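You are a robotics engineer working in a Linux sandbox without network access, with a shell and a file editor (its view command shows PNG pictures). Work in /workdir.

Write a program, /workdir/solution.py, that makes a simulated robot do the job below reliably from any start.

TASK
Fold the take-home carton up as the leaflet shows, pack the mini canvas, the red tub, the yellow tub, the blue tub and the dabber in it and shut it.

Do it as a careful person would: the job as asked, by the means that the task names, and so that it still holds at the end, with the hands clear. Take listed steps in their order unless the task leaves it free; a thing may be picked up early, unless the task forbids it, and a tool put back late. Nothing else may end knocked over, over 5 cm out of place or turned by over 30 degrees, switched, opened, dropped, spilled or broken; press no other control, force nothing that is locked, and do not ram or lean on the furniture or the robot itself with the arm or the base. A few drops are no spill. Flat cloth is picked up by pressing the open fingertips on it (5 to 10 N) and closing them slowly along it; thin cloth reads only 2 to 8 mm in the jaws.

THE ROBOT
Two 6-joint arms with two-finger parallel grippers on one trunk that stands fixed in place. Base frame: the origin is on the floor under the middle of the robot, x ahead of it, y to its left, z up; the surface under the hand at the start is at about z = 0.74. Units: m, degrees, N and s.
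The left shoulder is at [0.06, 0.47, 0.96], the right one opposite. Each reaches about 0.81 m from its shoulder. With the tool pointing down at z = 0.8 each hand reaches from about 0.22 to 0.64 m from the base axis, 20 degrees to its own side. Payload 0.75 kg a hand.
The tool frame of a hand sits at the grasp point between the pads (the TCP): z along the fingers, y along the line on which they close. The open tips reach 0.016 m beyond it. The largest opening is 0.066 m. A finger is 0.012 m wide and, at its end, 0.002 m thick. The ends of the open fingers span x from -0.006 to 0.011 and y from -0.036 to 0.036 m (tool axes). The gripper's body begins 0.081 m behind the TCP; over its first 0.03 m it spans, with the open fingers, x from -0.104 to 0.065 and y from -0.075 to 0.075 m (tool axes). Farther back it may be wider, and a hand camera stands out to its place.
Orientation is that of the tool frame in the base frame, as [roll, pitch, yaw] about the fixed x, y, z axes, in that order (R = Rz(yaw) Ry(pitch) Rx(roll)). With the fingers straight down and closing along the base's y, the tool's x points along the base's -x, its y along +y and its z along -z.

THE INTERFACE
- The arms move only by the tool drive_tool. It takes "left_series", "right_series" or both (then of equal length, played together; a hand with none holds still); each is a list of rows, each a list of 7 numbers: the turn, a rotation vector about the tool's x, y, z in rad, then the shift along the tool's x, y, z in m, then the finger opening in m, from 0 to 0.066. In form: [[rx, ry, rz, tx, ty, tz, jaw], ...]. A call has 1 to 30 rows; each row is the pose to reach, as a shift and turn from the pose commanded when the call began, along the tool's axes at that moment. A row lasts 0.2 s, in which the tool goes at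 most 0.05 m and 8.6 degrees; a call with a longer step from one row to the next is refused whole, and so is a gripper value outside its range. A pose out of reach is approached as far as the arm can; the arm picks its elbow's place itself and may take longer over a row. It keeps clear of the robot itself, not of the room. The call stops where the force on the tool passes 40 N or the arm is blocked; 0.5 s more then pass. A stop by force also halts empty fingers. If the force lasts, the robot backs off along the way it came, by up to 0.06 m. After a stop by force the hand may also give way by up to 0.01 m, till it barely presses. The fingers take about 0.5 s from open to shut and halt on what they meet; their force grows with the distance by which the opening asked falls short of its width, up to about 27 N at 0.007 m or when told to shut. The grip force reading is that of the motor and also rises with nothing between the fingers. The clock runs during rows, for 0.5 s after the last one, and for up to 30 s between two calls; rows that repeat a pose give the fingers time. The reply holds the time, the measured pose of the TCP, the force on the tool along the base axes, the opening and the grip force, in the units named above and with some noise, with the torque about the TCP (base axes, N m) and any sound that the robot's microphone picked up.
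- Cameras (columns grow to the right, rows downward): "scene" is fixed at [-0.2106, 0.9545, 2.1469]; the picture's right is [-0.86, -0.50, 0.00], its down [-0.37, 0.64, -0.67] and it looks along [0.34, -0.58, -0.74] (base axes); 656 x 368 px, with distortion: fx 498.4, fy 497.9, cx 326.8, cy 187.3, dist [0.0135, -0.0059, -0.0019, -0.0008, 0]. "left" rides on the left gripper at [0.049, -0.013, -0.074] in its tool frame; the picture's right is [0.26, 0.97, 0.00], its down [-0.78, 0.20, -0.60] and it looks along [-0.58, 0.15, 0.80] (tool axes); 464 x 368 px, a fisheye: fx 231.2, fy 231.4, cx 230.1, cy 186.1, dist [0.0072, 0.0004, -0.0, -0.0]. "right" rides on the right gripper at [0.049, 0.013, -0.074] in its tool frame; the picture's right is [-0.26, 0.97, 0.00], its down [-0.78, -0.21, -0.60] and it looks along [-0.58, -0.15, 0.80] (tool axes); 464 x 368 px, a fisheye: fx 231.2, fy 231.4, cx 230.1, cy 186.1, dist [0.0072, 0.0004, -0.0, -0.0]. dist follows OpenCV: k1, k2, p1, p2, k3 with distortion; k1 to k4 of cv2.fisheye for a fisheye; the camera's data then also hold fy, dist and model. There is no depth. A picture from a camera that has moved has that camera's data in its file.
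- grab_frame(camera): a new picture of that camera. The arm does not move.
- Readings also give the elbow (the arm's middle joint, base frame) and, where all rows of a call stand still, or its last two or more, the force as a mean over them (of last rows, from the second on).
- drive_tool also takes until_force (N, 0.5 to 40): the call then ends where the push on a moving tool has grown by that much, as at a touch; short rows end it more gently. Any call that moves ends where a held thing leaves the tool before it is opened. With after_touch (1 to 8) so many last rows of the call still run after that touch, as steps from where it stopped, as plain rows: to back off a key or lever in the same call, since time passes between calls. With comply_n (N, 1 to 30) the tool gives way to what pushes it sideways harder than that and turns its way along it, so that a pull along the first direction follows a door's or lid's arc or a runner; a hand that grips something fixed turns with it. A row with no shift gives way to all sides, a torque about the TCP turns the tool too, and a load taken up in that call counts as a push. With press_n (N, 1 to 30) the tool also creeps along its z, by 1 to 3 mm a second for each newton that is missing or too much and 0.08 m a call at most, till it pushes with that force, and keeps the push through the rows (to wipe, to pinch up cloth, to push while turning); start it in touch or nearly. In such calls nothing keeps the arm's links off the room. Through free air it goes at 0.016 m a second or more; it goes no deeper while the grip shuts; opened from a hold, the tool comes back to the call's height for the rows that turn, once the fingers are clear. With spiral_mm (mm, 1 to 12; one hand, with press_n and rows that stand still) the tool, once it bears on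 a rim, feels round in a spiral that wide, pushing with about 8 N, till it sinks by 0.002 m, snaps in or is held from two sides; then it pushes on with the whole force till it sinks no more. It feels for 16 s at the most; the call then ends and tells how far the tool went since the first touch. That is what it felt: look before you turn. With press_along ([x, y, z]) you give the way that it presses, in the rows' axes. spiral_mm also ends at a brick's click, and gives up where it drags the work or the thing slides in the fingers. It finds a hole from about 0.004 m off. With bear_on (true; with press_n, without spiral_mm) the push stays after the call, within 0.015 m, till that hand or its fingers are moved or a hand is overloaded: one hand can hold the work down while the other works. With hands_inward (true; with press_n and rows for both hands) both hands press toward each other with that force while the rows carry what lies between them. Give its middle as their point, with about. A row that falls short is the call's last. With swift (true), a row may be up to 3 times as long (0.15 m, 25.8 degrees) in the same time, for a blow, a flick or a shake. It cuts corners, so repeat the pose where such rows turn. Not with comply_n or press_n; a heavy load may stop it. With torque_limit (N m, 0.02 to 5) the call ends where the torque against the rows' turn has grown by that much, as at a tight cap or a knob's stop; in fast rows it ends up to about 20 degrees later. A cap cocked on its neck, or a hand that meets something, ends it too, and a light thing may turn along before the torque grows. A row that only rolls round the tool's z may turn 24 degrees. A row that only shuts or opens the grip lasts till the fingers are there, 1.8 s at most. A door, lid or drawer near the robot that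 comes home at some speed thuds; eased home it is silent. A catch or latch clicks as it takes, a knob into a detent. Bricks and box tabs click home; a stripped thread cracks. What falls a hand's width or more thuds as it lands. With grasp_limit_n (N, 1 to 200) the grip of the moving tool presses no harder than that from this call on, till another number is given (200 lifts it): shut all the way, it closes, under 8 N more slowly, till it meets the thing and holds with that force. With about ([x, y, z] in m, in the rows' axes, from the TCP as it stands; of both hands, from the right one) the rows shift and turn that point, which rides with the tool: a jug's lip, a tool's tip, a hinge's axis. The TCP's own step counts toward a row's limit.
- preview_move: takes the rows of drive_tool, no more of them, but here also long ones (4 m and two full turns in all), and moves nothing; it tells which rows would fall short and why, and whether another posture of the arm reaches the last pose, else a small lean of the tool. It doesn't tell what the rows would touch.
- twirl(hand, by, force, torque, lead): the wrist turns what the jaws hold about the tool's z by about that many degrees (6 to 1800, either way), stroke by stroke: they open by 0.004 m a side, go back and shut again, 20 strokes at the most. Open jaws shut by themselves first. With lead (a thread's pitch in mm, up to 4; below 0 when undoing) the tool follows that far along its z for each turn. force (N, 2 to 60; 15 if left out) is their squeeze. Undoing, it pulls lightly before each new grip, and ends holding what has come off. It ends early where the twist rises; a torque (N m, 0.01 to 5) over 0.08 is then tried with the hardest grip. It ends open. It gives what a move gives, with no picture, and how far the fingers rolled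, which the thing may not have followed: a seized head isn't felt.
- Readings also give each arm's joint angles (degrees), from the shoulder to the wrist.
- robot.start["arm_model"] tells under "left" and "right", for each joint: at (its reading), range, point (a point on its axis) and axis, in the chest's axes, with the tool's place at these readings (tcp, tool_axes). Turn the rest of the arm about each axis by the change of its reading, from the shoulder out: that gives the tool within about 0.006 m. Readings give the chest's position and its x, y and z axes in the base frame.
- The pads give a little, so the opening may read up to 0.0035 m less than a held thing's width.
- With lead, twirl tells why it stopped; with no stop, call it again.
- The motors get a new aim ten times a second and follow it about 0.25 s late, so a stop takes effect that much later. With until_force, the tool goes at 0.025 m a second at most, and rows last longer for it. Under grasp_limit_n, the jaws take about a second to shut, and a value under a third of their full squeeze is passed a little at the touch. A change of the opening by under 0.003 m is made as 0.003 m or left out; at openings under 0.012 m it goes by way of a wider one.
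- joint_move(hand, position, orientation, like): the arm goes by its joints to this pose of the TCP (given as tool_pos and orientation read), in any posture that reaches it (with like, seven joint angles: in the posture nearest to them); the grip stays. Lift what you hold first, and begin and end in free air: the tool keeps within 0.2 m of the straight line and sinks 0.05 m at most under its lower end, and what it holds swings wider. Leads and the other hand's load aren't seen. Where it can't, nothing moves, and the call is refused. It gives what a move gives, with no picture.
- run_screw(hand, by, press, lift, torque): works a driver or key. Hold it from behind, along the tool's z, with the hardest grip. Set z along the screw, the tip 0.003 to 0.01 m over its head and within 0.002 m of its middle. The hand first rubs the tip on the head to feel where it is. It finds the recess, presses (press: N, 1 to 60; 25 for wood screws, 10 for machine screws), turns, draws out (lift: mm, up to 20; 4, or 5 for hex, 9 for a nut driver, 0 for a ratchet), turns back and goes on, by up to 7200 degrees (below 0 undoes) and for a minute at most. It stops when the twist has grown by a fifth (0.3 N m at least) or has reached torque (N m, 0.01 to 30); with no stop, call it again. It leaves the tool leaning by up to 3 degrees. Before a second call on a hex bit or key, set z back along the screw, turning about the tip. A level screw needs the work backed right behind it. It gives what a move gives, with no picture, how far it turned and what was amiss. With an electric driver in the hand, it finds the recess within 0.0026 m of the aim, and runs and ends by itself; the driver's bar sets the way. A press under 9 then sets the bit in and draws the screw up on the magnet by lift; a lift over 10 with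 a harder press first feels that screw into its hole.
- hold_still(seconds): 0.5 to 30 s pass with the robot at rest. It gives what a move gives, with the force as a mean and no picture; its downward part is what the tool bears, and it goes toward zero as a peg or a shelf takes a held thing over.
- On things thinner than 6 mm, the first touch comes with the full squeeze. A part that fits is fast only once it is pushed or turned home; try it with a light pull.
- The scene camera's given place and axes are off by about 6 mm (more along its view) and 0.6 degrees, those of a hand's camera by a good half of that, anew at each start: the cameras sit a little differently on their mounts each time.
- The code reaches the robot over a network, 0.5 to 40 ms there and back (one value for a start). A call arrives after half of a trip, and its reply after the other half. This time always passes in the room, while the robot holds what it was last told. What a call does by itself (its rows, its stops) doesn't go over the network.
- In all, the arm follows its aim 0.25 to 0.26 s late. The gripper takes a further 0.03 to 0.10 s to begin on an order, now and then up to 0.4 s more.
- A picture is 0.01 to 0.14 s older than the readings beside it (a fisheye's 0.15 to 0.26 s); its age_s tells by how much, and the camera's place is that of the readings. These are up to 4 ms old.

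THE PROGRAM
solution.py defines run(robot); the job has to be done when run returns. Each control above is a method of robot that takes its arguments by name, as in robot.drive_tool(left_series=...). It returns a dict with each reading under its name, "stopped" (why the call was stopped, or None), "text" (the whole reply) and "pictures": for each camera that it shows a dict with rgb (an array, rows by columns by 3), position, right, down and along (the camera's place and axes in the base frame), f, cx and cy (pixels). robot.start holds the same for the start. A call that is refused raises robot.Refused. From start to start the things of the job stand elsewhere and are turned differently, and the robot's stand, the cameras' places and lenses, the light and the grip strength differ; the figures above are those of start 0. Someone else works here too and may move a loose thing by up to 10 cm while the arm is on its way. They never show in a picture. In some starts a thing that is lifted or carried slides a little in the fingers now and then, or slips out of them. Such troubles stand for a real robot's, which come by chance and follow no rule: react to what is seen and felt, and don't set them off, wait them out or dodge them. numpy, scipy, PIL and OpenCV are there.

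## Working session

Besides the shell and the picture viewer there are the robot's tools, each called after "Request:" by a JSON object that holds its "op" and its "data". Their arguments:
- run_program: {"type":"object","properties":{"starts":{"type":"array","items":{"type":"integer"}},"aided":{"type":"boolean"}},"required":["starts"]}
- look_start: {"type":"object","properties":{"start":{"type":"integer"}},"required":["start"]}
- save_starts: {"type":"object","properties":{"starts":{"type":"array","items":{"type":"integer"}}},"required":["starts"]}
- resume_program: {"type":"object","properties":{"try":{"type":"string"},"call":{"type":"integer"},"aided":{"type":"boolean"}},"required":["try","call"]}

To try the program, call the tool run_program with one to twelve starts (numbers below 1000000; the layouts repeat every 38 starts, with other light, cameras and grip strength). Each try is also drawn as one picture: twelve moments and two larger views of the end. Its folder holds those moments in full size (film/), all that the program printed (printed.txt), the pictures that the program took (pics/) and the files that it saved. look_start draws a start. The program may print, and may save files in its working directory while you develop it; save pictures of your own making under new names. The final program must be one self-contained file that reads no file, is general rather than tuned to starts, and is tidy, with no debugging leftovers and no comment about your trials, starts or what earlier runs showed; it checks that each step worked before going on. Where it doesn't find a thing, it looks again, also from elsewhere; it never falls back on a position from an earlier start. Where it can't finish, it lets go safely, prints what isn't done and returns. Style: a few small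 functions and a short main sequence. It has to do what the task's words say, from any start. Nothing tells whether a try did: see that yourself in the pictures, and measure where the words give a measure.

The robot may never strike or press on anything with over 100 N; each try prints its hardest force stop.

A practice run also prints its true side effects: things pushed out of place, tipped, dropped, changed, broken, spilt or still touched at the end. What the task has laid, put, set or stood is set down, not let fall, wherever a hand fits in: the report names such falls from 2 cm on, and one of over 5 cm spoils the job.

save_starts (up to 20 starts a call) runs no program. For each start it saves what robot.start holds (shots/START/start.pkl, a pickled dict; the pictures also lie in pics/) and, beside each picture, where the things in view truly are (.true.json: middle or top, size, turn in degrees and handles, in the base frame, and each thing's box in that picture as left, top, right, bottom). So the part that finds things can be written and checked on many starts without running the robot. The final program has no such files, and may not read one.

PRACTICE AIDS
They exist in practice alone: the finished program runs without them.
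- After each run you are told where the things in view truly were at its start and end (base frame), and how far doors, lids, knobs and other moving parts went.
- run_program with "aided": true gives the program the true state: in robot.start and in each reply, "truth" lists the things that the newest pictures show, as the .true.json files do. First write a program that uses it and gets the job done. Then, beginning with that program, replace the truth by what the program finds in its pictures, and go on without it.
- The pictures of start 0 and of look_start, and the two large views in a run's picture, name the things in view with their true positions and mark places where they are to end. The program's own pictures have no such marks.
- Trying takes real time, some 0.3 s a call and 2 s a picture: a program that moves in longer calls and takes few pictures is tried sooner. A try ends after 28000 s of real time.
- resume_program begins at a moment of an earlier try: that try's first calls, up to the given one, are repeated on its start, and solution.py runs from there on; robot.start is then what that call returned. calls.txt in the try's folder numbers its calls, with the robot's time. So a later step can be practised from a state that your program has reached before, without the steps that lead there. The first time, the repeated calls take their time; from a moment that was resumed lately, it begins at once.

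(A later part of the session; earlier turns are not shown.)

```bash
cd /workdir; cat src/09_fold.py
```

```text
# ---------------------------------------------------------------- Folding
# Each action first plans and yields its score; only if it is taken further does it move the arms. Before it touches the
# carton it tells the rig which crease angles it may leave behind.

CREASE_MOMENT = 170.
OVERBEND = dict(side=149, front=141, wing=172, flap=114)


def moment(angle, rest):
    """What it takes, in N mm, to hold a crease at an angle."""
    return CREASE_MOMENT * np.clip((angle - rest) / (14 + max(rest, 0) / 1.5), 0, 1)


def span(name):
    return SPAN[name.rstrip('LR')]


def expect(rig, name, *angles, **others):
    rig.outcomes = [{name: angle, **others} for angle in angles]


def moved(move, row, push=STILL):
    return move @ row[0], row[1], move[:3, :3] @ row[2] + push


def swung(rig, name, row, angle):
    """A row carried round a crease that lies on the table."""
    carton = rig.belief.carton()
    point, turn = apply(carton, PANELS[name][1]), rot(carton[:3, :3] @ PANELS[name][2], angle)
    return moved(pose(turn, point - turn @ point), row)


def grip_row(st, radius, gap=0., clear=0.):
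    """The fingers on both faces of a standing flap."""
    angle = st.rig.angle(st.name)
    p = (radius + clear) * way(angle)
    return st.row(0, p.real, p.imag - 1.4, gap, angle - 90)


def slide(rig, target):
    """Puts a fingertip into two opposite notches of the flat blank, and takes it over the table between them."""
    notches = {'left': ('back', -104, 54.5, 8.5, 17), 'right': ('front', 94.6, 57.7, 13, 9)}

    def row(st, out, height, force=0.):
        _, along, seat, dx, dy = notches[st.hand]
        k = st.along / along
        return st.row(0, seat + out * dx, height, 0, y=k * out * dy, push=-force * np.array([0.84, 0.54 * k, 1]))

    def stance(hand, k, beside=()):
        def path(st): return [moved(m, row(st, 0.5, 0)) for m in (np.eye(4), target @ inv(rig.belief.carton()))]
        st = choose(rig, hand, notches[hand][0], path, [k * notches[hand][1]], (0, -12, -24, -34), (-30, -15, 0, 15, 30), 0.08, beside)
        before, after = (apply(T, TIP)[0] - rig.near_edge for T, _, _ in path(st))
        st.score -= 30 * (before < 0.01 and after > max(-0.01, before))
        return st, path(st)

    pairs = [(right, stance('left', k, rows)[0]) for k in (1, -1) for right, rows in [stance('right', k)]]
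    both = max(pairs, key=lambda pair: min(st.score for st in pair))
    yield min(st.score for st in both) if max(rig.belief.angles().values()) < 25 else -np.inf
    approach(rig, {st: (row(st, 1, 0), 50) for st in both})
    rig.enter({st.hand: row(st, 1, 10) for st in both}, 0.003)
    rig.outcomes = [{}]
    rig.drive({st.hand: [row(st, 1, -2.8, 0.5), row(st, 0.5, -2.8, 1.5), row(st, 0, -2.8, 2)] for st in both})
    move = target @ inv(rig.belief.carton())
    drag = {hand: unit((move @ rig.wanted(hand) - rig.wanted(hand))[:3, 3]) for hand in HANDS}
    rig.drive({st.hand: [moved(move, row(st, 0, -2.8, 2), drag[st.hand])] for st in both}, 0.012, 2.5)
    rig.belief = rig.belief.placed(target)
    rig.drive({st.hand: [moved(move, row(st, *at)) for at in ((0.25, -1), (0.7, 4), (0.7, 15))] for st in both})


def carry(rig, target):
    """Takes the carton by a standing side and draws it over the table."""
    def path(st):
        move, held = target @ inv(rig.belief.carton()), grip_row(st, 26)
        over = [moved(raised(m, 3), held) for m in (np.eye(4), move)] + [moved(move, held)]
        return [grip_row(st, 26, 30)], [held] * 2, over, [moved(move, grip_row(st, 26, 30, clear)) for clear in (0, 40)]

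    st = max((choose(rig, hand, name, lambda st: sum(path(st), []), [along], cost=0.05) for name in ('sideL', 'sideR') if rig.angle(name) > 55
              for hand, along in (('right', 20), ('left', 45))), key=lambda st: st.score)
    yield st.score
    approach(rig, {st: (path(st)[0][0], 40)})
    first, grip, over, off = path(st)
    st.enter(first[0])
    rig.outcomes = [{}]
    rig.drive({st.hand: grip}, grasp_limit_n=16)
    rig.drive({st.hand: over}, 0.015, 3)
    rig.belief = rig.belief.placed(target)
    rig.drive({st.hand: off})


def free_edge(rig, name):
    """How far a flap's free edge is from its crease, and at what angle. The front wall's is that of its lip."""
    parts = ('front', 'top', 'inner') if name == 'front' else (name,)
    edge = sum(span(part) * way(rig.angle(*parts[:k + 1])) for k, part in enumerate(parts))
    return abs(edge), np.angle(edge, deg=True)


def edge_row(st, angle, overlap=0., inward=0., up=0., down=0., back=0., lift=0.):
    """The outer finger against a flap's cut edge, with the tip by overlap below it. inward and up push in the flap's axes."""
    edge = (free_edge(st.rig, st.name)[0] - 1.4j) * way(max(0, angle))
    push = (-inward + 1j * up) * way(angle) - 1j * down
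    x = edge.real + back + overlap * np.tan(np.radians(max(-12, angle - 90)))
    return st.row(1, x, edge.imag - 1.4 - overlap + lift, 62, push=np.array([push.real, 0, push.imag]))


def swing_up(team, name, top, strength):
    """Sets the fingertip against a flap's edge, as far under it as the table allows, and takes it up. The soft arm lags behind,
    so it lifts the harder the more it lags. Tells whether the edge has stayed on the finger."""
    st, (length, start) = team.worker, np.maximum(free_edge(team.rig, name), 0)
    height = length * sind(start)

    def at(angle, inward=1., up=0., **place):
        inward *= strength * np.interp(angle, [8, 25, 45, 70, 90], [10, 8, 5.5, 2, 0] if top > 45 else [10, 10, 9, 9, 9]) * (48 / length) ** 0.5
        return edge_row(st, angle, np.interp(angle, [48, 85], [min(13, height), 13]), inward, up + moment(angle, start) / length, **place)

    st.enter(at(start, 0, back=5, lift=4))
    down = 3.5 * (height < 8)
    team.work([at(start, 0, down=share * down, back=back) for share, back in ((0.5, 4), (1, 3))])
    team.work([at(start, inward, down=down, back=back) for inward, back in ((0, -1), (0.7, 0), (1, 0), (1, 0))], tag='edge')
    slowly = (0.4, 0.9, 1.5, 2.3, 3.3, 4.5, 6, 8) if down else (1, 4, 8)
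    team.work([at(start, down=share * down) for share in (0.65, 0.3, 0) if down] + [at(start + more) for more in slowly], tag='up')
    angle, up = start + 8, 0.
    for _ in range(12):
        miss = team.miss() / way(angle)
        if angle >= top and miss.imag < 5 or miss.real > 16:
            break
        up = np.clip(up + 0.25 * miss.imag, -2, 5)
        *_, angle = angles = np.linspace(angle, min(top, angle + np.clip(17 - 40 * miss.imag / length, 3, 20)), 4)[1:]
        team.work([at(angle, up=up) for angle in angles], tag=f'up {angle:.0f} {up:.1f}')
    return miss.real <= 16


def lift(rig, name, hand, alongs, hold):
    """Stands a flap up with a fingertip. A flat one is first raised by friction on its cut edge, so that it stays off the table."""
    team = Team(rig, hand, name, lambda st: [edge_row(st, angle, angle / 8, 6 * cosd(angle)) for angle in (0, 45, 98)], alongs, hold,
                tilts=(-7,), leans=(-16, -8, 0, 8, 16), cost=0.4)
    yield min(team.score, next(lay(rig, name, hand, alongs, hold))) if name == 'sideR' else team.score
    st = team.worker
    team.begin(edge_row(st, 0, back=5, lift=5), reading=28)
    for strength in (1, 1, 1.2):
        st.enter(edge_row(st, 0, back=8, lift=7))
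        st.look(guesses=rig.outcomes or [{}], shift=0.004)
        length, start = free_edge(rig, name)
        top = 98 if length * sind(start) > 3.5 else 42
        expect(rig, name, max(start, 1), 10, 20, *[32, 45, 58] * (top > 45))
        if swing_up(team, name, top, strength * (1, 1.1, 0.85)[rig.tried['lift'] % 3]) and top > 45:
            rig.wait(1.5)
            return team.work([st.row(1, 12, length - 6, 62), st.row(1, length / 2, length + 14, 62), st.row(1, length + 8, length + 10, 62)])
        team.work([edge_row(st, 30, 0, 5), edge_row(st, 22, back=5), edge_row(st, 18, back=16)])


def lay(rig, name, hand, alongs, hold):
    """Presses a raised flap over with the back of the shut fingers, so far that it springs back to where it is wanted."""
    length, top = span(name), OVERBEND[name.rstrip('LR')] + 3 * (name == 'flap') * min(3, rig.tried['lay'])

    def path(st, start):
        def at(angle, load=1., back=0., lift=0.):
            tilt = np.clip((angle - 80) / 2, max(st.tilt, -12), 18)
            face = max(angle, 112 + tilt)
            p = (length - 1.4j) * way(angle) - np.interp(angle, [90, 130], [17, 9]) * way(face) + 2.2 * sind(face)
            force = load * moment(angle, start) / length / cosd(face - angle) * np.interp(angle, [125, 135], [1, 1.25])
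            return st.row(-1, p.real + back, p.imag - 1.4 + lift, 0, tilt - st.tilt, force * np.array([-sind(face), 0, cosd(face)]))
        return at(start, 0, 8), [at(angle) for angle in (*steps(start, top, 11), top)], [at(0.8 * top, 0.4), at(0.58 * top, 0), at(0.52 * top, 0, 6, 25)]

    team = Team(rig, hand, name, lambda st: path(st, 50)[1], alongs, hold, tilts=(-10, 0))
    yield team.score
    team.begin(path(team.worker, rig.angle(name))[0])
    first, over, back = path(team.worker, rig.angle(name))
    team.worker.enter(first)
    ears = {ear + name[-1]: -13 for ear in ('fear', 'bear') if name.startswith('side')}
    expect(rig, name, 8, 45, 63, 83, 96, **ears)
    team.work(over, 4, tag='lay')
    rig.wait(3.5)
    team.work(back)


def fold_ear(rig, name, hand, height=21):
    """The inner finger walks an ear round its crease. A back ear is then squeezed against its side wall, to clear the back wall's way;
    a front ear is left to spring against the front wall."""
    side, squeezes = 'side' + name[-1], 4 * (name.startswith('bear') or rig.tried['fold_ear'] > 1)
    along = 93.3 if name.startswith('bear') else -93.3
    on = Y * np.sign(along) * (1 if name[-1] == 'R' else -1)

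    def path(st):
        wall, start = rig.angle(side), rig.angle(name)
        up, out = np.array([cosd(wall), 0, sind(wall)]), np.array([sind(wall), 0, -cosd(wall)])

        def at(angle, load=1., lift=0.):
            radius, face = np.interp(angle, [0, 70, 130], [47, 39, 37]), cosd(angle) * out + sind(angle) * on
            p = (height + lift) * up + radius * (cosd(angle) * on - sind(angle) * out) + face * (1.4 + st.bulge(-1, -face, 44 - height))
            force = -load * 0.3 * moment(angle, start) / radius * (face if angle < 95 else 1.3 * on)
            return st.row(-1, p[0], p[2] - 1.4, np.clip(4 - p @ out + np.interp(angle, [70, 110], [15, 0]), 12, 66), push=force, y=p[1])

        inside = height * up - 5 * out
        pinch = [st.row(-1, inside[0], inside[2] - 1.4, 7, y=-31 * on[1], jaw=0)] * 2 if squeezes else []
        return [at(start - 14, 0)] + [at(angle) for angle in steps(start, 135, 13)], pinch, [at(135, 0.7), at(110, 0.3), at(68, 0), at(62, 0, 35)]

    def prop(st): return 1.4 + st.bulge(1, X, 46 / cosd(st.lean)) - 47 * cosd(84)

    team = Team(rig, hand, side, lambda st: sum(path(st)[:2], []), [along], (side, [-k * along for k in (0.6, 0.35, 0.8)], prop), (0, -15, 12),
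                tilts=(-15, -8, 0), leans=(-42, *LEANS, 42))
    yield team.score
    team.begin(path(team.worker)[0][0])
    around, pinch, back = path(team.worker)
    team.worker.enter(around[0])
    expect(rig, name, -8, 20, 45, 68, 88, **{side: rig.angle(side)})
    team.work(around[1:], 6, tag=name)
    for _ in range(squeezes):
        team.work(pinch, grasp_limit_n=16, tag='pinch')
        if team.arm.gap < 0.002 or team.arm.grip > 12:
            break
    rig.wait(1.5)
    team.work(back)


def crease_lip(rig):
    """Takes the lip of the half raised front wall by its faces, pushes the wall down on the table by it and bends it over."""
    def path(st):
        def at(wall, lip, gap=0., clear=0., down=0., tilt=None):
            p = (SPAN['front'] - 2) * way(wall) + clear * way(wall + lip)
            return st.row(0, p.real, p.imag - 1.4, gap, (wall + lip - 90 if tilt is None else tilt) - st.tilt, -down * Z)
        wall, lip, end = rig.angle('front'), rig.angle('top', 'inner'), st.tilt + 90
        first = max(wall + lip, 60)
        around = [at(wall, lip, 50, clear, tilt=first - 90) for clear in (64, 0)]
        bend = [at(angle, first - angle, down=4) for angle in np.linspace(wall, 8, 5)] + [at(7, angle - 7, down=5) for angle in np.linspace(first, end, 5)]
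        return (around, [at(wall, lip, tilt=first - 90)] * 2, bend,
                [at(8, 0.7 * end, down=4)] + [at(32, 0.52 * end, *off) for off in ((0, 0), (44, 0), (44, 58))])

    st = max((choose(rig, hand, 'front', lambda st: sum(path(st), []), [0], (26, 18), (0, -8, 8, -18, 18)) for hand in HANDS), key=lambda st: st.score)
    yield st.score
    approach(rig, {st: (path(st)[0][0], 10)})
    (over, first), grip, bend, off = path(st)
    st.enter(over)
    st.enter(first)
    rig.outcomes = [dict(front=front, top=top, inner=inner) for front, top, inner in ((16, 52, 2), (16, 28, 2), (16, 75, 2), (38, 52, 2), (40, 5, 2))]
    rig.drive({st.hand: grip}, grasp_limit_n=14)
    rig.state('grip', st.hand) #dev
    rig.drive({st.hand: bend[:5]})
    rig.state('down', st.hand) #dev
    rig.drive({st.hand: bend[5:]})
    rig.state('bend', st.hand) #dev
    rig.wait(3)
    rig.drive({st.hand: off})


def raised_row(row, mm):
    return raised(row[0], mm), *row[1:]


def lip_row(st, wall, lip, overlap, tilt, gap, inward=0., down=0., back=0.):
    """The inner fingertip on the outside of what hangs on a wall (the front's lip or the lid), by overlap short of its end.
    The outer one stands by gap behind the wall; with no gap the fingers are shut."""
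    top, length = (SPAN['top'], SPAN['inner']) if st.name == 'front' else (0, SPAN['lid'])
    edge, slope = SPAN[st.name] * way(wall) + top * way(wall + lip / 2) + (length - 1.4j) * way(wall + lip), max(wall + lip, 112 + tilt)
    p = edge - min(overlap, (edge.imag - 2) / max(sind(slope), 0.01)) * way(slope) + back
    gap = 0 if gap is None else np.clip(gap + (1.4 + (p * way(-wall)).imag) / sind(wall - tilt), 0, 64)
    return st.row(-1, p.real, p.imag - 1.4, gap, tilt, np.array([-inward, 0, -down]))


# Arguments of lip_row: wall, lip, overlap, tilt, gap, inward, down.
RAISE = [(30, 20, 22, -45, None, 0.5, 0), (55, 12, 22, -45, None, 0.5, 0), (72, 10, 30, -48, None, 0.5, 0), (78, 10, 100, -50, None, 1, 0),
         (80, 10, 158, -50, None, 2, 0), (89, 10, 162, -50, None, 3, 0)]
AJAR = 66
TRAY = dict.fromkeys(('sideL', 'sideR', 'fearL', 'fearR', 'front', 'top', 'inner'), 90)
CLOSED = dict.fromkeys(('bearL', 'bearR', 'back', 'lid', 'wingL', 'wingR', 'flap'), 90)


def wall_row(st, angle, load=1., back=0.):
    """The shut fingers behind the top of the front wall."""
    top = (SPAN['front'] - 1.4j) * way(angle)
    p = top - min(11, top.imag - 2) * way(max(angle, 66)) + back
    force = load * moment(angle, st.rig.angle('front')) / 42 * 1j * way(max(angle, 55))
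    return st.row(-1, p.real, p.imag - 1.4, 0, -46, np.array([force.real, 0, force.imag]))


def roll_row(st, wall, lip, gap=0, jam=0., press=0., load=1., back=0., nearer=0.):
    overlap, tilt, inward, down = (np.interp(wall + lip, [100, 148, 170, 197, 215], column)
                                   for column in ([19, 19, 21, 25, 17], [-44, -56, -42, -18, -6], [1, 3, 0, 0, 1], [0, 1.5, 4, 7, 6]))
    return lip_row(st, wall, lip, overlap + nearer, tilt, gap, load * max(jam, inward), load * down + press, back)


def roll_path(st, nearer=0.):
    """The inner finger turns the lip over and presses the ears down with it, which stands the sides up. The outer one jams them
    with the wall, so that the lip can let the ears spring back. Then the inner one rolls the lip down and hooks its edge."""
    wall, lip = max(32, st.rig.angle('front')), st.rig.angle('top', 'inner')
    hook = [st.row(-1, -29.6, z, 31, push=np.array([-1, 0, -down]), jaw=30) for z, down in ((20, 6), (10, 6), (1, 4), (0, 3))]
    if lip > 135:
        return [st.row(-1, -38, z, 50) for z in (60, 28)], [], hook
    turn = [roll_row(st, wall, lip, 30, load=0, back=back) for back in (-12j * way(wall + lip), 0)]
    turn += [roll_row(st, angle, lip + more, gap) for angle, more, gap in ((58, 8, 26), (68, 14, 18), (76, 16, 9), (80, 19, 2)) if angle > wall]
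    seat = [roll_row(st, angle, lip, 0, jam, press, nearer=nearer) for angle, lip, jam, press in
            ((82, 86, 0, 0), (83, 99, 0, 2), (84, 107, 0, 4), (87, 108, 2, 4), (90, 106, 8, 4), (90, 102, 9, 2))]
    seat += [roll_row(st, 90, lip, 0, jam) for lip, jam in ((84, 10), (64, 10), (64, 10), (80, 9), (95, 6), (112, 3))]
    return turn, seat, [roll_row(st, 90, 125)] + hook


def roll_front(rig):
    """Stands the front wall up, rolls it over the ears and squeezes it till its tabs click into their slots."""
    team = Team(rig, 'right', 'front', lambda st: sum(roll_path(st), []), [0], ('front', [0, -20, 20, -40, 40], 150), later=TRAY, leans=(-18, -8, 0, 8))
    yield team.score
    st, arm = team.worker, team.arm
    def astride(z, gap, down=0.): return st.row(0, -3.4, z, gap, push=-down * Z)
    def squeeze(jaw): team.work([st.row(1, 1.4, 0, max(9.6, arm.gap * 1000 - 3), push=-2 * Z, jaw=jaw)] * 2, grasp_limit_n=200, tag=f'jaw {jaw:.1f}')

    team.begin(roll_path(st)[0][0])
    for more in (0, 6):
        wall, lip = rig.angle('front'), dict(top=rig.angle('top'), inner=rig.angle('inner'))
        if wall < 32 - more / 2:
            rig.drive({st.hand: [raised_row(wall_row(st, wall, 0, 45), mm) for mm in (85, 30)]})
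            st.enter(wall_row(st, wall, 0, 14))
            expect(rig, 'front', 16, 30, 44, **lip)
            team.work([wall_row(st, angle) for angle in (*steps(wall, 90 + more, 10), 90 + more)], 4, tag='wall')
            rig.wait(2.5)
            team.work([wall_row(st, 60, 0), wall_row(st, 45, 0, 15), raised_row(wall_row(st, 45, 0, 20), 50)])
            st.look(guesses=rig.outcomes, shift=0.005)
    (first, *turn), seat, hook = roll_path(st)
    st.enter(first)
    rig.outcomes = [TRAY] + [dict(zip(('front', 'top', 'inner'), angles)) for angles in ((80, 78, 65), (60, 70, 28), (54, 60, 5), (35, 35, 2), (12, 25, 0))]
    team.work(turn, 2, tag='over')
    for _ in range(3):
        team.work(seat, 2, tag='over')
        if team.miss().imag > -6 or not seat:
            break
        seat = roll_path(st, 9)[1]
    team.work(hook, 2, tag='over')
    team.work([st.row(1, 1.4, 0, jaw, push=-2 * Z) for jaw in (25, 20, 16)], tag='pinch')
    while arm.gap > 0.0091 and arm.jaw > 0.002:
        squeeze(arm.jaw * 1000 - 3.1)
    for jaw in min(8.6, arm.gap * 1000) + np.array([0.4, -2.8, 0.4]):
        squeeze(jaw)
    team.work([astride(0, 14, 2), astride(0, 24, 2), astride(4, 24), astride(50, 30), astride(85, 66)], tag='up')
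    st.look(guesses=rig.outcomes, shift=0.005)
    if rig.angle('front', 'top', 'inner') > 250:
        st.enter(astride(58, 0))
        team.work([astride(49, 0, 4)])
        bear(rig, st.hand, 30)
        team.work([astride(50, 0), astride(60, 0)])


def lift_lid(rig, top=56):
    """Takes the lid's flap and lifts the lid by it, pulling it straight, so that it stays off the table."""
    def path(st):
        grip = grip_row(st, 20)
        up = [swung(rig, 'back', (*grip[:2], 2.5 * st.frame[:3, 0]), angle) for angle in (*np.linspace(4, top, 9), 0.7 * top, 0.4 * top)]
        return [grip_row(st, 20, 30, 45), grip_row(st, 20, 30)], [grip] * 2, up, [swung(rig, 'back', grip_row(st, 20, 34, clear), 0.4 * top) for clear in (0, 0, 50)]

    team = Team(rig, 'left', 'flap', lambda st: sum(path(st), []), [0], ('sideL', [-30, -10], 91))
    yield team.score
    team.begin(path(team.worker)[0][0], 10, 18)
    around, grip, up, off = path(team.worker)
    for row in around:
        team.worker.enter(row)
    rig.outcomes = [dict(back=back, lid=lid, flap=rig.angle('flap')) for back, lid in ((0, 0), (10, -2), (5, 12), (20, 0))]
    team.work(grip, grasp_limit_n=12, tag='grip')
    team.work(up, tag='lid')
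    team.work(off)


def lid_path(st):
    """The shut fingers get under the lid's end, slide down to its crease as it rises, and press the back wall against its ears."""
    wall, lid = st.rig.angle('back'), st.rig.angle('lid')
    if wall + lid > 86:
        return [lip_row(st, wall, lid, 170, -48, None, back=32)] + [lip_row(st, angle, lid + 4, 170, -48, None, 3) for angle in steps(wall, 90, 10)[1:]]
    behind_flap = 18 + SPAN['flap'] * max(0, cosd(wall + lid + st.rig.angle('flap')))
    rows = [lip_row(st, wall, lid, 22, -45, None, back=back) for back in (behind_flap, 0)]
    return rows + [lip_row(st, *row) for row in RAISE if row[0] + row[1] > wall + lid + 2]


def raise_back(rig):
    """Stands the back wall up against its ears, and lets it come back as far as it will."""
    team = Team(rig, 'left', 'back', lid_path, [0], ('sideL', [-30, -10], 91), later=dict(back=90, lid=30), leans=(0, *LEANS))
    yield team.score
    st = team.worker
    team.begin(lid_path(st)[0], 50, 18)
    first, *rows = lid_path(st)
    st.enter(first)
    rig.outcomes = [dict(back=back, lid=lid) for back, lid in ((46, 2), (35, 18), (36, 0), (20, 15), (8, 35), (10, 0))]
    team.work(rows, 3, tag='raise')
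    rig.wait(2.5)
    team.work([lip_row(st, *at, -45, None) for at in ((80, 8, 150), (72, 8, 80), (55, 6, 40))] + [st.row(-1, 190, 170, 0, -45), st.row(-1, 190, 240, 0, -35)])


def lid_row(st, lid, down=0., inward=0., clear=0., tilt=-37., gap=64):
    """The inner fingertip on the lid, and the outer one behind the back wall."""
    p = 46.6j + (min(54, 50 / sind(lid)) - 1.4j) * way(90 + lid) + clear * (1 + 1j)
    return st.row(-1, p.real, p.imag, gap, tilt, np.array([-inward, 0, -down]))


def before_wall(st, x, z=38, gap=0):
    return st.row(1, x, z, gap, -45)


def watching(st):
    """A row from which the hand's camera sees the whole front of the carton."""
    T, jaw, push = before_wall(st, 70, 90, 66)
    return shifted(T, 0.05 * T[:3, 0]), jaw, push


def tuck_row(st, lid, flap, push=0., down=0.):
    """The back of the shut fingers on the outside of the lid's flap."""
    p = SPAN['lid'] * way(90 - lid) - 193 + 46.6j + (30 + 3.5j) * way(90 - lid - flap)
    return st.row(1, p.real, p.imag, 0, -34, np.array([-push, 0, -down]))


def tuck(rig, front, back):
    """The right hand presses the flap in and takes it down behind the front wall, while the left one backs the carton."""
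    lid, rest = rig.angle('back', 'lid') - 90, rig.angle('flap')
    front.enter(tuck_row(front, lid, rest - 22))
    rig.state('first', 'right', 'left') #dev
    for part in ([(lid, rest, 0, 0), (lid, 85, 2.5, 0), (lid, 100, 4, 0)], [(max(lid, 73), 114, 7, 0.5)], [(78, 112, 7.5, 1), (81, 109, 7.5, 2), (82, 108, 6, 3)]):
        rig.drive({'right': [tuck_row(front, *at) for at in part], 'left': [lid_row(back, AJAR + at[0] - lid, 3 + at[3], at[2]) for at in part]}, 0.012)
        for arm in rig.arm.values():
            arm.catch_up(0.5, 1)
        rig.state('tuck', 'right', 'left', both=1) #dev
    rig.drive({'right': [tuck_row(front, 82, 104, 3, 3)] * 2, 'left': [lid_row(back, 86, 9, 3)] * 2})
    rig.state('tuck', 'right', 'left', both=1) #dev
    rig.drive({'right': [before_wall(front, -7, 52), before_wall(front, 10, 62), watching(front)], 'left': [lid_row(back, 84, 5, push) for push in (3, 1, 0)]})
    rig.state('in', 'right', 'left') #dev


def shut(rig, _):
    """The left hand swings the lid over, while the right one backs the carton; the flap is tucked in, and the lid pressed home.
    The flap springs against the front wall, and that keeps the lid shut."""
    def swing(st):
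        lid = np.clip(rig.angle('lid') + 10, 38, AJAR)
        over = [lip_row(st, 90, lid - 8, 145, -46, None, 2.5, 1)]
        astride = [lid_row(st, lid, 2.5, 2, tilt=lid - 83, gap=gap) for gap in (0, 64)]
        return lid_path(st) + over + astride + [lid_row(st, angle, 3, 1.5, tilt=tilt) for angle, tilt in np.linspace((lid, lid - 83), (AJAR, -37), 4)[1:]]

    def look(*guesses):
        rig.belief = rig.belief.guessing(dict(back=89), 1).guessing(dict(flap=rest), 3)
        rig.check(*HANDS, guesses=guesses, shift=0.004)
        for st in (front, back):
            st.locate(rig.belief.frames())

    leans = (0, -8, 8, -18, 18)
    front = choose(rig, 'right', 'front', lambda st: [before_wall(st, 2), watching(st), tuck_row(st, AJAR, 50), tuck_row(st, 83, 108, 9)], [0], leans=leans)
    back = choose(rig, 'left', 'back', lambda st: swing(st) + [lid_row(st, 90, 10)], [0], leans=leans, later=CLOSED)
    yield min(front.score, back.score)
    approach(rig, {front: (before_wall(front, 8), 40), back: (swing(back)[0], 50)})
    (first, *rows), rest = swing(back), rig.angle('flap')
    rig.enter({'right': before_wall(front, 8), 'left': first})
    front.enter(before_wall(front, 2.5))
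    rig.outcomes = [CLOSED] + [dict(back=wall, lid=lid, flap=rest) for wall, lid in ((88, 82), (72, 70), (52, 52), (48, 35), (44, 12))]
    for k in range(0, len(rows), 3):
        rig.drive({'left': rows[k:k + 3]})
        rig.state('swing', 'left', 'right') #dev
        if (rig.tool('left') - rig.wanted('left'))[2, 3] > 0.012:
            rig.drive({'left': [lid_row(back, 40, clear=clear) for clear in (0, 10, 40)]})
            raise Upset('the lid is blocked')
        rig.arm['left'].catch_up(0.4, 1)
    rig.drive({'right': [before_wall(front, 25), watching(front)], 'left': [lid_row(back, AJAR, 3.5)] * 2})
    look(*(dict(lid=AJAR + more) for more in (-14, -7, 0, 7, 15)))
    mark(rig, 'ajar') #dev
    if 52 < rig.angle('lid') < 77:
        tuck(rig, front, back)
        look(dict(lid=85, flap=92), dict(lid=77, flap=85), dict(lid=80, flap=50))
    if rig.angle('lid', 'flap') > 160:
        rig.drive({'left': [lid_row(back, 90, 6), lid_row(back, 90, 10)]})
        rig.state('home', 'left') #dev
        rig.wait(5)
    rig.drive({'left': [lid_row(back, min(88, rig.angle('lid')), clear=clear) for clear in (3, 15, 45)]})
    rig.state('off', 'left') #dev
```

```bash
cd /workdir; cat src/11_job.py; cat dev/lab2.py; cat b.sh r.sh g.sh seg.sh
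```

```text
# ---------------------------------------------------------------- The job

GOOD, MOVE_COST, HOPELESS = 4, 2.5, -14

# For each flap the hand that folds it. Then, for lifting it and for laying it over: places along the crease for that hand,
# places for the other hand, and how far inside the crease that one holds.
FLAPS = dict(side=('right', ([-15], [-15, 0, 15], 134), ([-45, -60, -25], [40, 20, 60], 114)),
             wing=('left', ([220], [205, 190], 132), ([280, 295, 260], [195, 215, 175], 108)),
             flap=('left', ([0], [0, -20, 20], 145), ([0], [0], 145)),
             front=('right', ([0], [0, -20, 20], 140), ([-30, -45, -10], [55, 35, 75], 120)))


def stand(rig, name):
    """The next action toward standing a flap up."""
    hand, *places = FLAPS[name.rstrip('LR')]
    action, (alongs, *hold) = (lay, places[1]) if rig.angle(name) > 38 else (lift, places[0])
    return action(rig, name, hand, alongs, (name, *hold))


def turn_in(rig, name):
    return fold_ear(rig, name, 'right' if name.startswith('fear') else 'left')


def make_front(rig, name):
    wall, lip = rig.angle(name), rig.angle('top', 'inner')
    if wall + lip < 36:
        return stand(rig, name)
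    return crease_lip(rig) if lip < 42 - 6 * rig.tried['crease_lip'] else roll_front(rig)


def make_back(rig, name):
    return lift_lid(rig) if rig.angle(name, 'lid') < 5 and rig.tried['lift_lid'] < 2 + rig.tried['raise_back'] else raise_back(rig)


def rolled(rig, name): return min(258, rig.angle(name, 'top', 'inner')) + 5 * min(1, rig.clicks)
def lifted(rig, name): return rig.angle(name, 'lid')
def packed(rig, name): return name in rig.things and in_carton(rig, rig.things[name])
def closed(rig, name): return min(rig.angle('back', name) - 90, rig.angle('back') + 4, rig.angle('flap') + 50)


# A step takes actions till its progress reaches aim, or after some repeats least. It is taken up again if its progress
# falls below keep before its stage is over. home is where the carton best lies for it.
Step = collections.namedtuple('Step', 'what name action progress aim least keep home')
STAGES = [[*(Step('the sides', name, stand, Rig.angle, 76, 70, 60, (0.39, -0.11, 5)) for name in ('sideR', 'sideL')),
           *(Step('the ears', name, turn_in, Rig.angle, 60, 55, 45, (0.385, -0.07, 6)) for name in ('fearR', 'fearL')),
           *(Step('the ears', name, turn_in, Rig.angle, 84, 76, 0, (0.385, -0.07, 6)) for name in ('bearR', 'bearL')),
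           Step('the front wall', 'front', make_front, rolled, 262, 257, 0, (0.4, -0.08, 0))],
          [*(Step('the wings', name, stand, Rig.angle, 88, 85, 80, (0.39, -0.135, -1)) for name in ('wingR', 'wingL')),
           Step('the flap', 'flap', stand, Rig.angle, 55, 50, 40, (0.39, -0.135, -1)),
           *(Step('the back wall', name, turn_in, Rig.angle, 80, 74, 70, (0.385, -0.085, 0)) for name in ('bearR', 'bearL'))],
          [Step('the back wall', 'back', make_back, lifted, 34, 28, 0, (0.385, -0.085, 0))],
          [Step('the ' + name, name, pack, packed, 1, 1, 1, (0.385, -0.085, 0)) for name in PLACES],
          [Step('the lid', 'lid', shut, closed, 85, 83, 0, (0.385, -0.085, 0))]]


def survey(rig):
    """Finds the blank, the table's edge and the boards."""
    views = views_from(rig, STATIONS[1]) + views_from(rig, STATIONS[0])
    for hand, camera in rig.camera.items():
        camera.tint = table_tint([view for view in views if view.hand == hand])
    T = find(views[:2], carton_shape({}), np.array([0.43, -0.1, TABLE_Z]), 0.2, range(-48, 49, 4), 0.005)[1]
    rig.belief = rig.belief.placed(T)
    if not rig.adopt(views, [rig.belief]):
        recover(rig)
    rig.near_edge, rig.far_edge = table_edge(views), max(rig.far_edge, rig.belief.points()[:, 0].max() + 0.01)
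    for view in views[2:]:
        score, T = find([view], [('board', BOARD)], [0.48, 0, TABLE_Z] + 0.41 * OUTWARD[view.hand], 0.22, range(0, 180, 6), 0.004)
        print(f' board {score:.2f}', T[:2, 3].round(3), round(yaw_of(T)), 'edge', round(rig.near_edge, 3)) #dev
        rig.boards += [T] * int(score > 0.25)


def suspected(rig, T):
    """The states in which the last action may have left a carton that lies at about T."""
    loose = rig.belief.placed(T, 0.008).guessing(rig.belief.angles(), 2.5).guessing(rig.locked, 1.5)
    return [loose.guessing(outcome) for outcome in (*filter(None, rig.outcomes), {})]


def recover(rig):
    """Gets both hands clear, and finds the carton again from one station after another."""
    rig.retreat()
    for station in STATIONS[1:] + STATIONS[:1]:
        try:
            views, was = views_from(rig, station), rig.belief.carton()
        except Upset:
            rig.retreat()
            continue
        T = find(views, carton_shape(rig.belief.angles()), was[:3, 3], 0.15, yaw_of(was) + np.arange(-48, 49, 4), 0.005)[1]
        if rig.adopt(views, suspected(rig, was) + suspected(rig, T)):
            return
    raise GaveUp("the carton can't be made out")


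def review(rig):
    """Lifts the hands off the carton and looks at what has become of it."""
    for hand in sorted(HANDS, key=lambda hand: norm(rig.arm[hand].push)):
        rig.withdraw([hand])
    views = rig.views(HANDS)
    if not rig.adopt(views, suspected(rig, rig.belief.carton())):
        raise Upset('the carton does not look as expected')
    before = rig.belief.angles() #dev
    rig.belief = rig.belief.mended(views, rig.locked)
    for n in HINGES: abs(before[n] - rig.angle(n)) > 6 and print('MENDED', n, round(before[n]), round(rig.angle(n)), rig.truth.get(n, {}).get('now')) #dev


def perform(rig, plan):
    rig.doing = plan.__name__
    try:
        next(plan, None)
        if rig.outcomes:
            review(rig)
    except Upset as why:
        print('UPSET', rig.robot.n, why) #dev
        recover(rig)
    rig.report() #dev
    rig.tried[rig.doing] += 1
    rig.outcomes = []


def rating(rig, plan):
    rig.doing = plan.__name__
    return next(plan)


def move_carton(rig, target):
    return (carry if max(rig.angle('sideL'), rig.angle('sideR')) > 55 else slide)(rig, target)


def better_place(rig, step, score):
    """A place near the step's home where its next action would go clearly better than here, if there is one.
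    Where room is short, the card may nudge a board."""
    real, here = rig.belief, rig.belief.carton()
    card, home = apply(inv(here), real.points()[::5]), np.array([max(step.home[0], rig.near_edge + 0.09), *step.home[1:]])
    def at(cell): return on_table(*home + np.multiply(cell, [0.02, 0.02, 10]))
    def fits(T): return T[0, 3] > rig.near_edge + 0.05 and apply(T, card)[:, 0].max() < rig.far_edge
    def crowding(T): return max(0, 6 - min(rig.off_boards(apply(between(here, T, t), card)) for t in (0.6, 1))) / 5

    prices = {cell: crowding(at(cell)) for cell in itertools.product(range(-2, 4), range(-5, 6), range(-3, 4)) if fits(at(cell))}
    cells, values, best = [cell for cell in prices if prices[cell] < 4.5], {}, (0, 0, 0)
    while cells and len(values) < (10 if max(score, values.get(best, score)) > -1 else 30) and values.get(best, -np.inf) < GOOD:
        cell = min(cells, key=lambda cell: norm(np.subtract(cell, best)) + 0.3 * norm(cell) + 0.4 * prices[cell])
        cells.remove(cell)
        rig.belief = real.placed(at(cell))
        value, rig.belief = rating(rig, step.action(rig, step.name)) - prices[cell], real
        values[cell] = min(value, rating(rig, move_carton(rig, at(cell))) + GOOD) if value > score + MOVE_COST else value
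        best = max(values, key=values.get)
    print(f' here {score:.1f};', *(f'{cell} {value:.1f}'.replace(', ', ',') for cell, value in values.items())) #dev
    return at(best) if values.get(best, -np.inf) > score + MOVE_COST else None


def attempt(rig, step):
    """Takes a step's next action, after moving the carton if the arms can't do it well where it lies."""
    for may_move in (True, True, False):
        mark(rig, step) #dev
        plan = step.action(rig, step.name)
        score = rating(rig, plan)
        target = better_place(rig, step, score) if may_move and score < GOOD - MOVE_COST else None
        if target is None:
            break
        move = move_carton(rig, target)
        rating(rig, move)
        print('MOVE', move.__name__, target[:2, 3].round(3), round(yaw_of(target))) #dev
        perform(rig, move)
    if score < HOPELESS:
        raise GaveUp(f'the hands have no way to get at {step.what}')
    print('ACT', step.name, plan.__name__, round(score, 1)) #dev
    perform(rig, plan)


def work_through(rig, stage):
    """Works at the first step of a stage that is not done, or has come undone, till none is left."""
    tried = collections.defaultdict(collections.Counter)
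    while True:
        step = next((step for step in stage if step.progress(rig, step.name) < rig.bars.get(step, step.aim)), None)
        rig.bars.update({done: done.keep for done in stage[:stage.index(step) if step else None]})
        if step is None:
            return
        rig.tried = tried[step]
        if rig.tried['attempts'] >= 20:
            raise GaveUp(f'{step.what} failed time after time')
        rig.tried['attempts'] += 1
        attempt(rig, step)
        rig.bars[step] = np.interp(rig.tried[rig.doing], [1, 3], [step.aim, step.least])


def stand_back(rig):
    """Puts back whatever is still held, and parks the hands."""
    try:
        for hand, arm in rig.arm.items():
            if arm.load:
                rig.travel({hand: raised(arm.load.taken_at, 50)})
                set_down(rig, hand, arm.load.taken_at)
        rig.withdraw()
        rig.travel({})
    except Upset:
        rig.retreat()


def run(robot):
    rig = Rig(robot)
    try:
        survey(rig)
        for stage in STAGES:
            work_through(rig, stage)
            rig.locked = TRAY
    except (GaveUp, Upset) as why:
        to_do = (step.what for stage in STAGES for step in stage if rig.bars.get(step) != step.keep)
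        print(f'Stopped: {why}. Not done:', ', '.join(dict.fromkeys(to_do)))
    stand_back(rig)


# ================================================================ development harness
import builtins, pickle, traceback
np.set_printoptions(suppress=True, linewidth=200)
SIM = globals().get('SIM'); OPT = globals().get('OPT', {})
if not SIM:
    _LOG = open('log.txt', 'w')
    def print(*a): builtins.print(*a, file=_LOG); _LOG.flush()
NICE = {'left side':'sideL','right side':'sideR','left front ear':'fearL','right front ear':'fearR','left back ear':'bearL','right back ear':'bearR','front wall':'front','wall top':'top','inner wall':'inner','back wall':'back','lid':'lid','lid flap':'flap','left lid wing':'wingL','right lid wing':'wingR'}
VIEW = dict(az=-100, el=15, width=.45)
def _bel(b): return {k: v for k, v in b.__dict__.items() if k not in ('debug', 'views')}
def _revive(cls, d): o = cls.__new__(cls); o.__dict__.update(d); return o
class Counted:
    def __init__(s, robot, n=0): s._r = robot; s.n = n; s.start = robot.start; s.Refused = robot.Refused; s.rig = None; s.states = {}; s.clock = 0
    def __getattr__(s, name):
        def call(**kw):
            s.n += 1; r = getattr(s._r, name)(**kw); s.clock = r.get('clock', s.clock)
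            if s.rig: s.rig.note(r)
            if name == 'grab_frame' and s.rig: s.rig.seen.update(s.rig.fresh)
            return r
        return call
class Lab(Rig):
    def __init__(s, robot):
        s.truth = {}; s.fresh = set(); s.seen = set(); s.said = {}; s.moan = None; s.step = 0; s.last_fit = ''; super().__init__(robot); s.note(robot.start); robot.rig = s
    def note(s, r):
        if r.get('truth'): s.fresh = set()
        for t in r.get('truth') or []:
            n = t['name'].replace('take-home ', '').replace('carton ', ''); n = NICE.get(n, n); s.truth[n] = t; s.fresh.add(n)
    def take(s, r):
        super().take(r)
        extra = [l for l in r['text'].split('\n') if l and not l.startswith(('left_', 'right_', 'clock', 'chest', 'stops so far', 'left joints', 'right joints'))]
        if extra or r['stopped']:
            m = ' '.join(extra or [r['stopped']]).replace(', approached as far as the arm can', '').replace('(the readings are from after the stop)', '').replace('the commanded pose is now the measured one', '')[:170]; key = ''.join(c for c in m if c.isalpha())
            if key != s.moan: print('   !!', s.robot.n, m)
            s.moan = key
        if SIM and SIM.hits: print('   !! hits', s.robot.n, SIM.hits); SIM.hits = {}
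    def views(s, hands):
        s.seen = set(); return super().views(hands)
    def keep(s, views, beliefs, tag):
        if SIM: return OPT.get('looks') and SIM.frames.extend(cv2.resize(v.rgb, OPT['view']['size']) for v in views)
        pics = [dict(cam=v.hand, jpg=cv2.imencode('.png', v.rgb)[1], read=v.read, q=v.q, gap=s.arm[v.hand].gap, camera=v.camera.__dict__) for v in views]
        pickle.dump(dict(n=s.robot.n, tag=tag, doing=s.doing, pics=pics, beliefs=[_bel(b) for b in beliefs], truth={n: s.truth[n] for n in s.seen}), open('log.pkl', 'ab'))
    def really(s, name, view):
        s.keep([view], [s.belief], name); t = s.truth.get(name) if name in s.seen else None
        return f"true {t['centre']} {t['yaw']}" if t else ''
    def errors(s, b):
        out = {n: b.angles()[n] - s.truth[n]['now'] for n in HINGES if n in s.seen}
        if 'carton' in s.seen:
            t = s.truth['carton']; C = b.carton(); out.update(mm=1000 * norm(C[:2, 3] - t['centre'][:2]), yaw=yaw_of(C) - t['yaw'])
        return out
    def told(s, views, beliefs, best):
        s.keep(views, beliefs, 'look'); e = s.errors(best)
        print(f" see {s.robot.n} {''.join(v.hand[0] for v in views)} {best.share:.2f} {best.fits}", ' '.join(f'{n}{v:+.0f}' for n, v in e.items() if abs(v) > (3.5 if n != 'mm' else 7)))
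        if best.share > .5:
            wrong = {n: s.truth[n]['now'] for n in HINGES if abs(e.get(n, 0)) > 20}
            if wrong or e.get('mm', 0) > 25: print('WRONG', s.robot.n, {n: round(v) for n, v in e.items() if abs(v) > 20})
            if wrong and OPT.get('mend'): best.__dict__.update({k: v for k, v in best.guessing(wrong, 3).__dict__.items() if k in 'xP'})
    def report(s):
        a = s.belief.angles(); C = s.belief.carton(); was = s.__dict__.setdefault('reported', {}); out = []
        for n in HINGES:
            t = s.truth.get(n, {}).get('now', np.nan) if n in s.seen else np.nan
            if abs(a[n] - was.get(n, 0)) > 4 or abs(a[n] - t) > 6: out.append(f'{n}={a[n]:.0f}({t:.0f})'); was[n] = a[n]
        print(f'  -> {s.robot.n} t={s.robot.clock:.0f}', C[:2, 3].round(3), round(yaw_of(C)), *out)
    def state(s, tag, *hands, view=None, both=0):
        if not OPT.get('log', 1): return
        C = s.belief.carton(); out = f' #{s.robot.n} {tag}'
        for h in hands:
            a = s.arm[h]
            if h != hands[0] and not both: out += f' | hold {norm(a.force):.0f}'; continue
            out += f" | {h[0]} {(apply(inv(C) @ s.tool(h), TIP) * 1000).round(0)} e{(C[:3, :3].T @ (a.read - a.goal)[:3, 3] * 1000).round(0)} F{(C[:3, :3].T @ a.force).round(0)} gap {a.gap * 1000:.1f}/{a.grip:.0f}"
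        new = {n: s.truth[n]['now'] for n in HINGES if n in s.fresh and abs(s.truth[n]['now'] - s.said.get(n, 0)) > 1.6}; s.said.update(new)
        t = s.truth.get('carton'); out += ' | ' + ' '.join(f'{n}={v:.0f}' for n, v in new.items()) + (f" | {t['centre']} {t['yaw']} {t['tilt']}" if t else '')
        print(out.replace('. ', ' ').replace('.]', ']').replace('  ', ' ').replace('[ ', '['))
        if SIM and OPT.get('touch'): print('      ', SIM.touch())
        if SIM and OPT.get('view'): SIM.view(**{**VIEW, **OPT['view']}, tag=tag)
def mark(g, step):
    late = not isinstance(step, str) and g.robot.clock > OPT.get('until', 1e9)
    if not isinstance(step, str): g.step = [any(x is step for x in st) for st in STAGES].index(True); step = step.name
    if OPT.get('upto') == step or late: raise KeyboardInterrupt
    print(f'== mark {g.robot.n} {step}')
    d = {k: v for k, v in g.__dict__.items() if k not in ('robot', 'arm', 'belief', 'camera', 'bars')}
    d['done'] = [(x.what, x.name) for x, v in g.bars.items() if v == x.keep]
    d.update(arm={h: dict(a.__dict__, load=a.load and tuple(a.load)) for h, a in g.arm.items()}, camera={h: c.__dict__ for h, c in g.camera.items()}, belief=_bel(g.belief))
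    if SIM: return pickle.dump((SIM.state(), pickle.dumps(d)), open(f"/workdir/scratch/marks/{OPT.get('id', 'a')}{g.robot.n}.pkl", 'wb'))
    g.robot.states[g.robot.n] = pickle.dumps(d); pickle.dump(g.robot.states, open('states.pkl', 'wb'))
def _rig(r):
    st = globals().get('RESUME')
    if not st: return Lab(r)
    d = pickle.loads(st[1]); g = _revive(Lab, d); g.arm = {h: _revive(Arm, dict(a, load=a['load'] and Load(*a['load']))) for h, a in d['arm'].items()}
    g.camera = {h: _revive(Camera, c) for h, c in d['camera'].items()}; g.belief = _revive(Belief, dict(d['belief'], views=None)); g.robot = r; r.rig = g; r.n = st[0]
    g.bars = {x: x.keep for st in STAGES for x in st if (x.what, x.name) in d.get('done', [])}
    return g
def run(robot):
    g = _rig(Counted(robot))
    try:
        if 'main' in globals(): main(g)
        else:
            if not globals().get('RESUME'):
                if SIM and OPT.get('first'):
                    g.step = [any(x.name == OPT['first'] for x in st) for st in STAGES].index(True); setup(g)
                    g.bars = {x: -99 for x in itertools.takewhile(lambda x: x.name != OPT['first'], STAGES[g.step])}
                else: survey(g)
            for k, stage in list(enumerate(STAGES))[g.step:]:
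                if k: g.locked = TRAY
                if k == 3 and OPT.get('nopack'): continue
                work_through(g, [x for x in stage if g.bars.get(x) != -99]); print('DONE', k, round(g.robot.clock))
            print('FINISHED')
    except KeyboardInterrupt: mark(g, 'end'); return g
    except (GaveUp, Upset) as why: print('GAVEUP', why)
    except Exception: print('ERROR', traceback.format_exc())
    mark(g, 'end'); stand_back(g)
    if not SIM: g.robot.grab_frame(camera='scene')
    return g
def setup(g):
    t = g.truth['carton']; g.belief = g.belief.placed(on_table(*t['centre'][:2], t['yaw']), .003, 1).guessing({n: g.truth[n]['now'] for n in HINGES}, 2); g.near_edge = SIM.P['edge']
    g.boards = [on_table(x, y, yaw + 90) for x, y, yaw in SIM.P['boards'] or []]
    views = views_from(g, STATIONS[1])
    for hand, camera in g.camera.items(): camera.tint = table_tint([view for view in views if view.hand == hand])
    g.adopt(views, [g.belief])
#!/bin/bash
# b.sh "OPT dict" [extra dev files]: development build
cd /workdir; O=${1:-"{}"}; shift; { cat src/[01]*.py; echo; echo "OPT = $O"; cat dev/lab2.py; for f in "$@"; do cat dev/$f; done; } > solution.py; python3 -m py_compile solution.py
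#!/bin/bash
# r.sh try call "OPT" files...
T=$1; N=$2; shift 2; /workdir/b.sh "$@"
python3 - <<PY
import pickle,glob
S=pickle.load(open(sorted(glob.glob('/workdir/runs/$T*'))[0]+'/states.pkl','rb'))
open('/workdir/solution.py','a').write('\nRESUME=($N,%r)\n'%S[$N])
PY
#!/bin/bash
# very brief log
W=${W:-400} ./f.sh runs/$1/log.txt | sed 's/stopped in row [0-9]* //; s/the force on the tool passed its limit/F/; s/(the readings[^)]*)//; s/; the commanded pose is now the measured one//; s/np.float64//g; s/ hand)/)/; s/\[ */[/; s/  */ /g; s/0\.\([0-9][0-9][0-9]\)/.\1/g; s/start_flap/sf/; s/^ACT //; s/fold_ear/fe/; s/the carton does not look as expected/UNEXP/' | grep -v '^ *!! [0-9]* .*F at\|^ board' | sed 's/^ here \([^;]*\);.*/ here \1/' | cut -c1-${C:-130}
#!/bin/bash
# seg.sh run from to: the log between two marks
awk -v a=$2 -v b=$3 '/^== mark/{on=($3>=a && $3<b)} on' runs/$1/log.txt | sed 's/stopped in row . //; s/the force on the tool passed its limit/F/; s/(the readings.*//; s/np.float64//g' | grep -v '^UPSET.*F at\|^== mark' | cut -c1-${W:-170}
```

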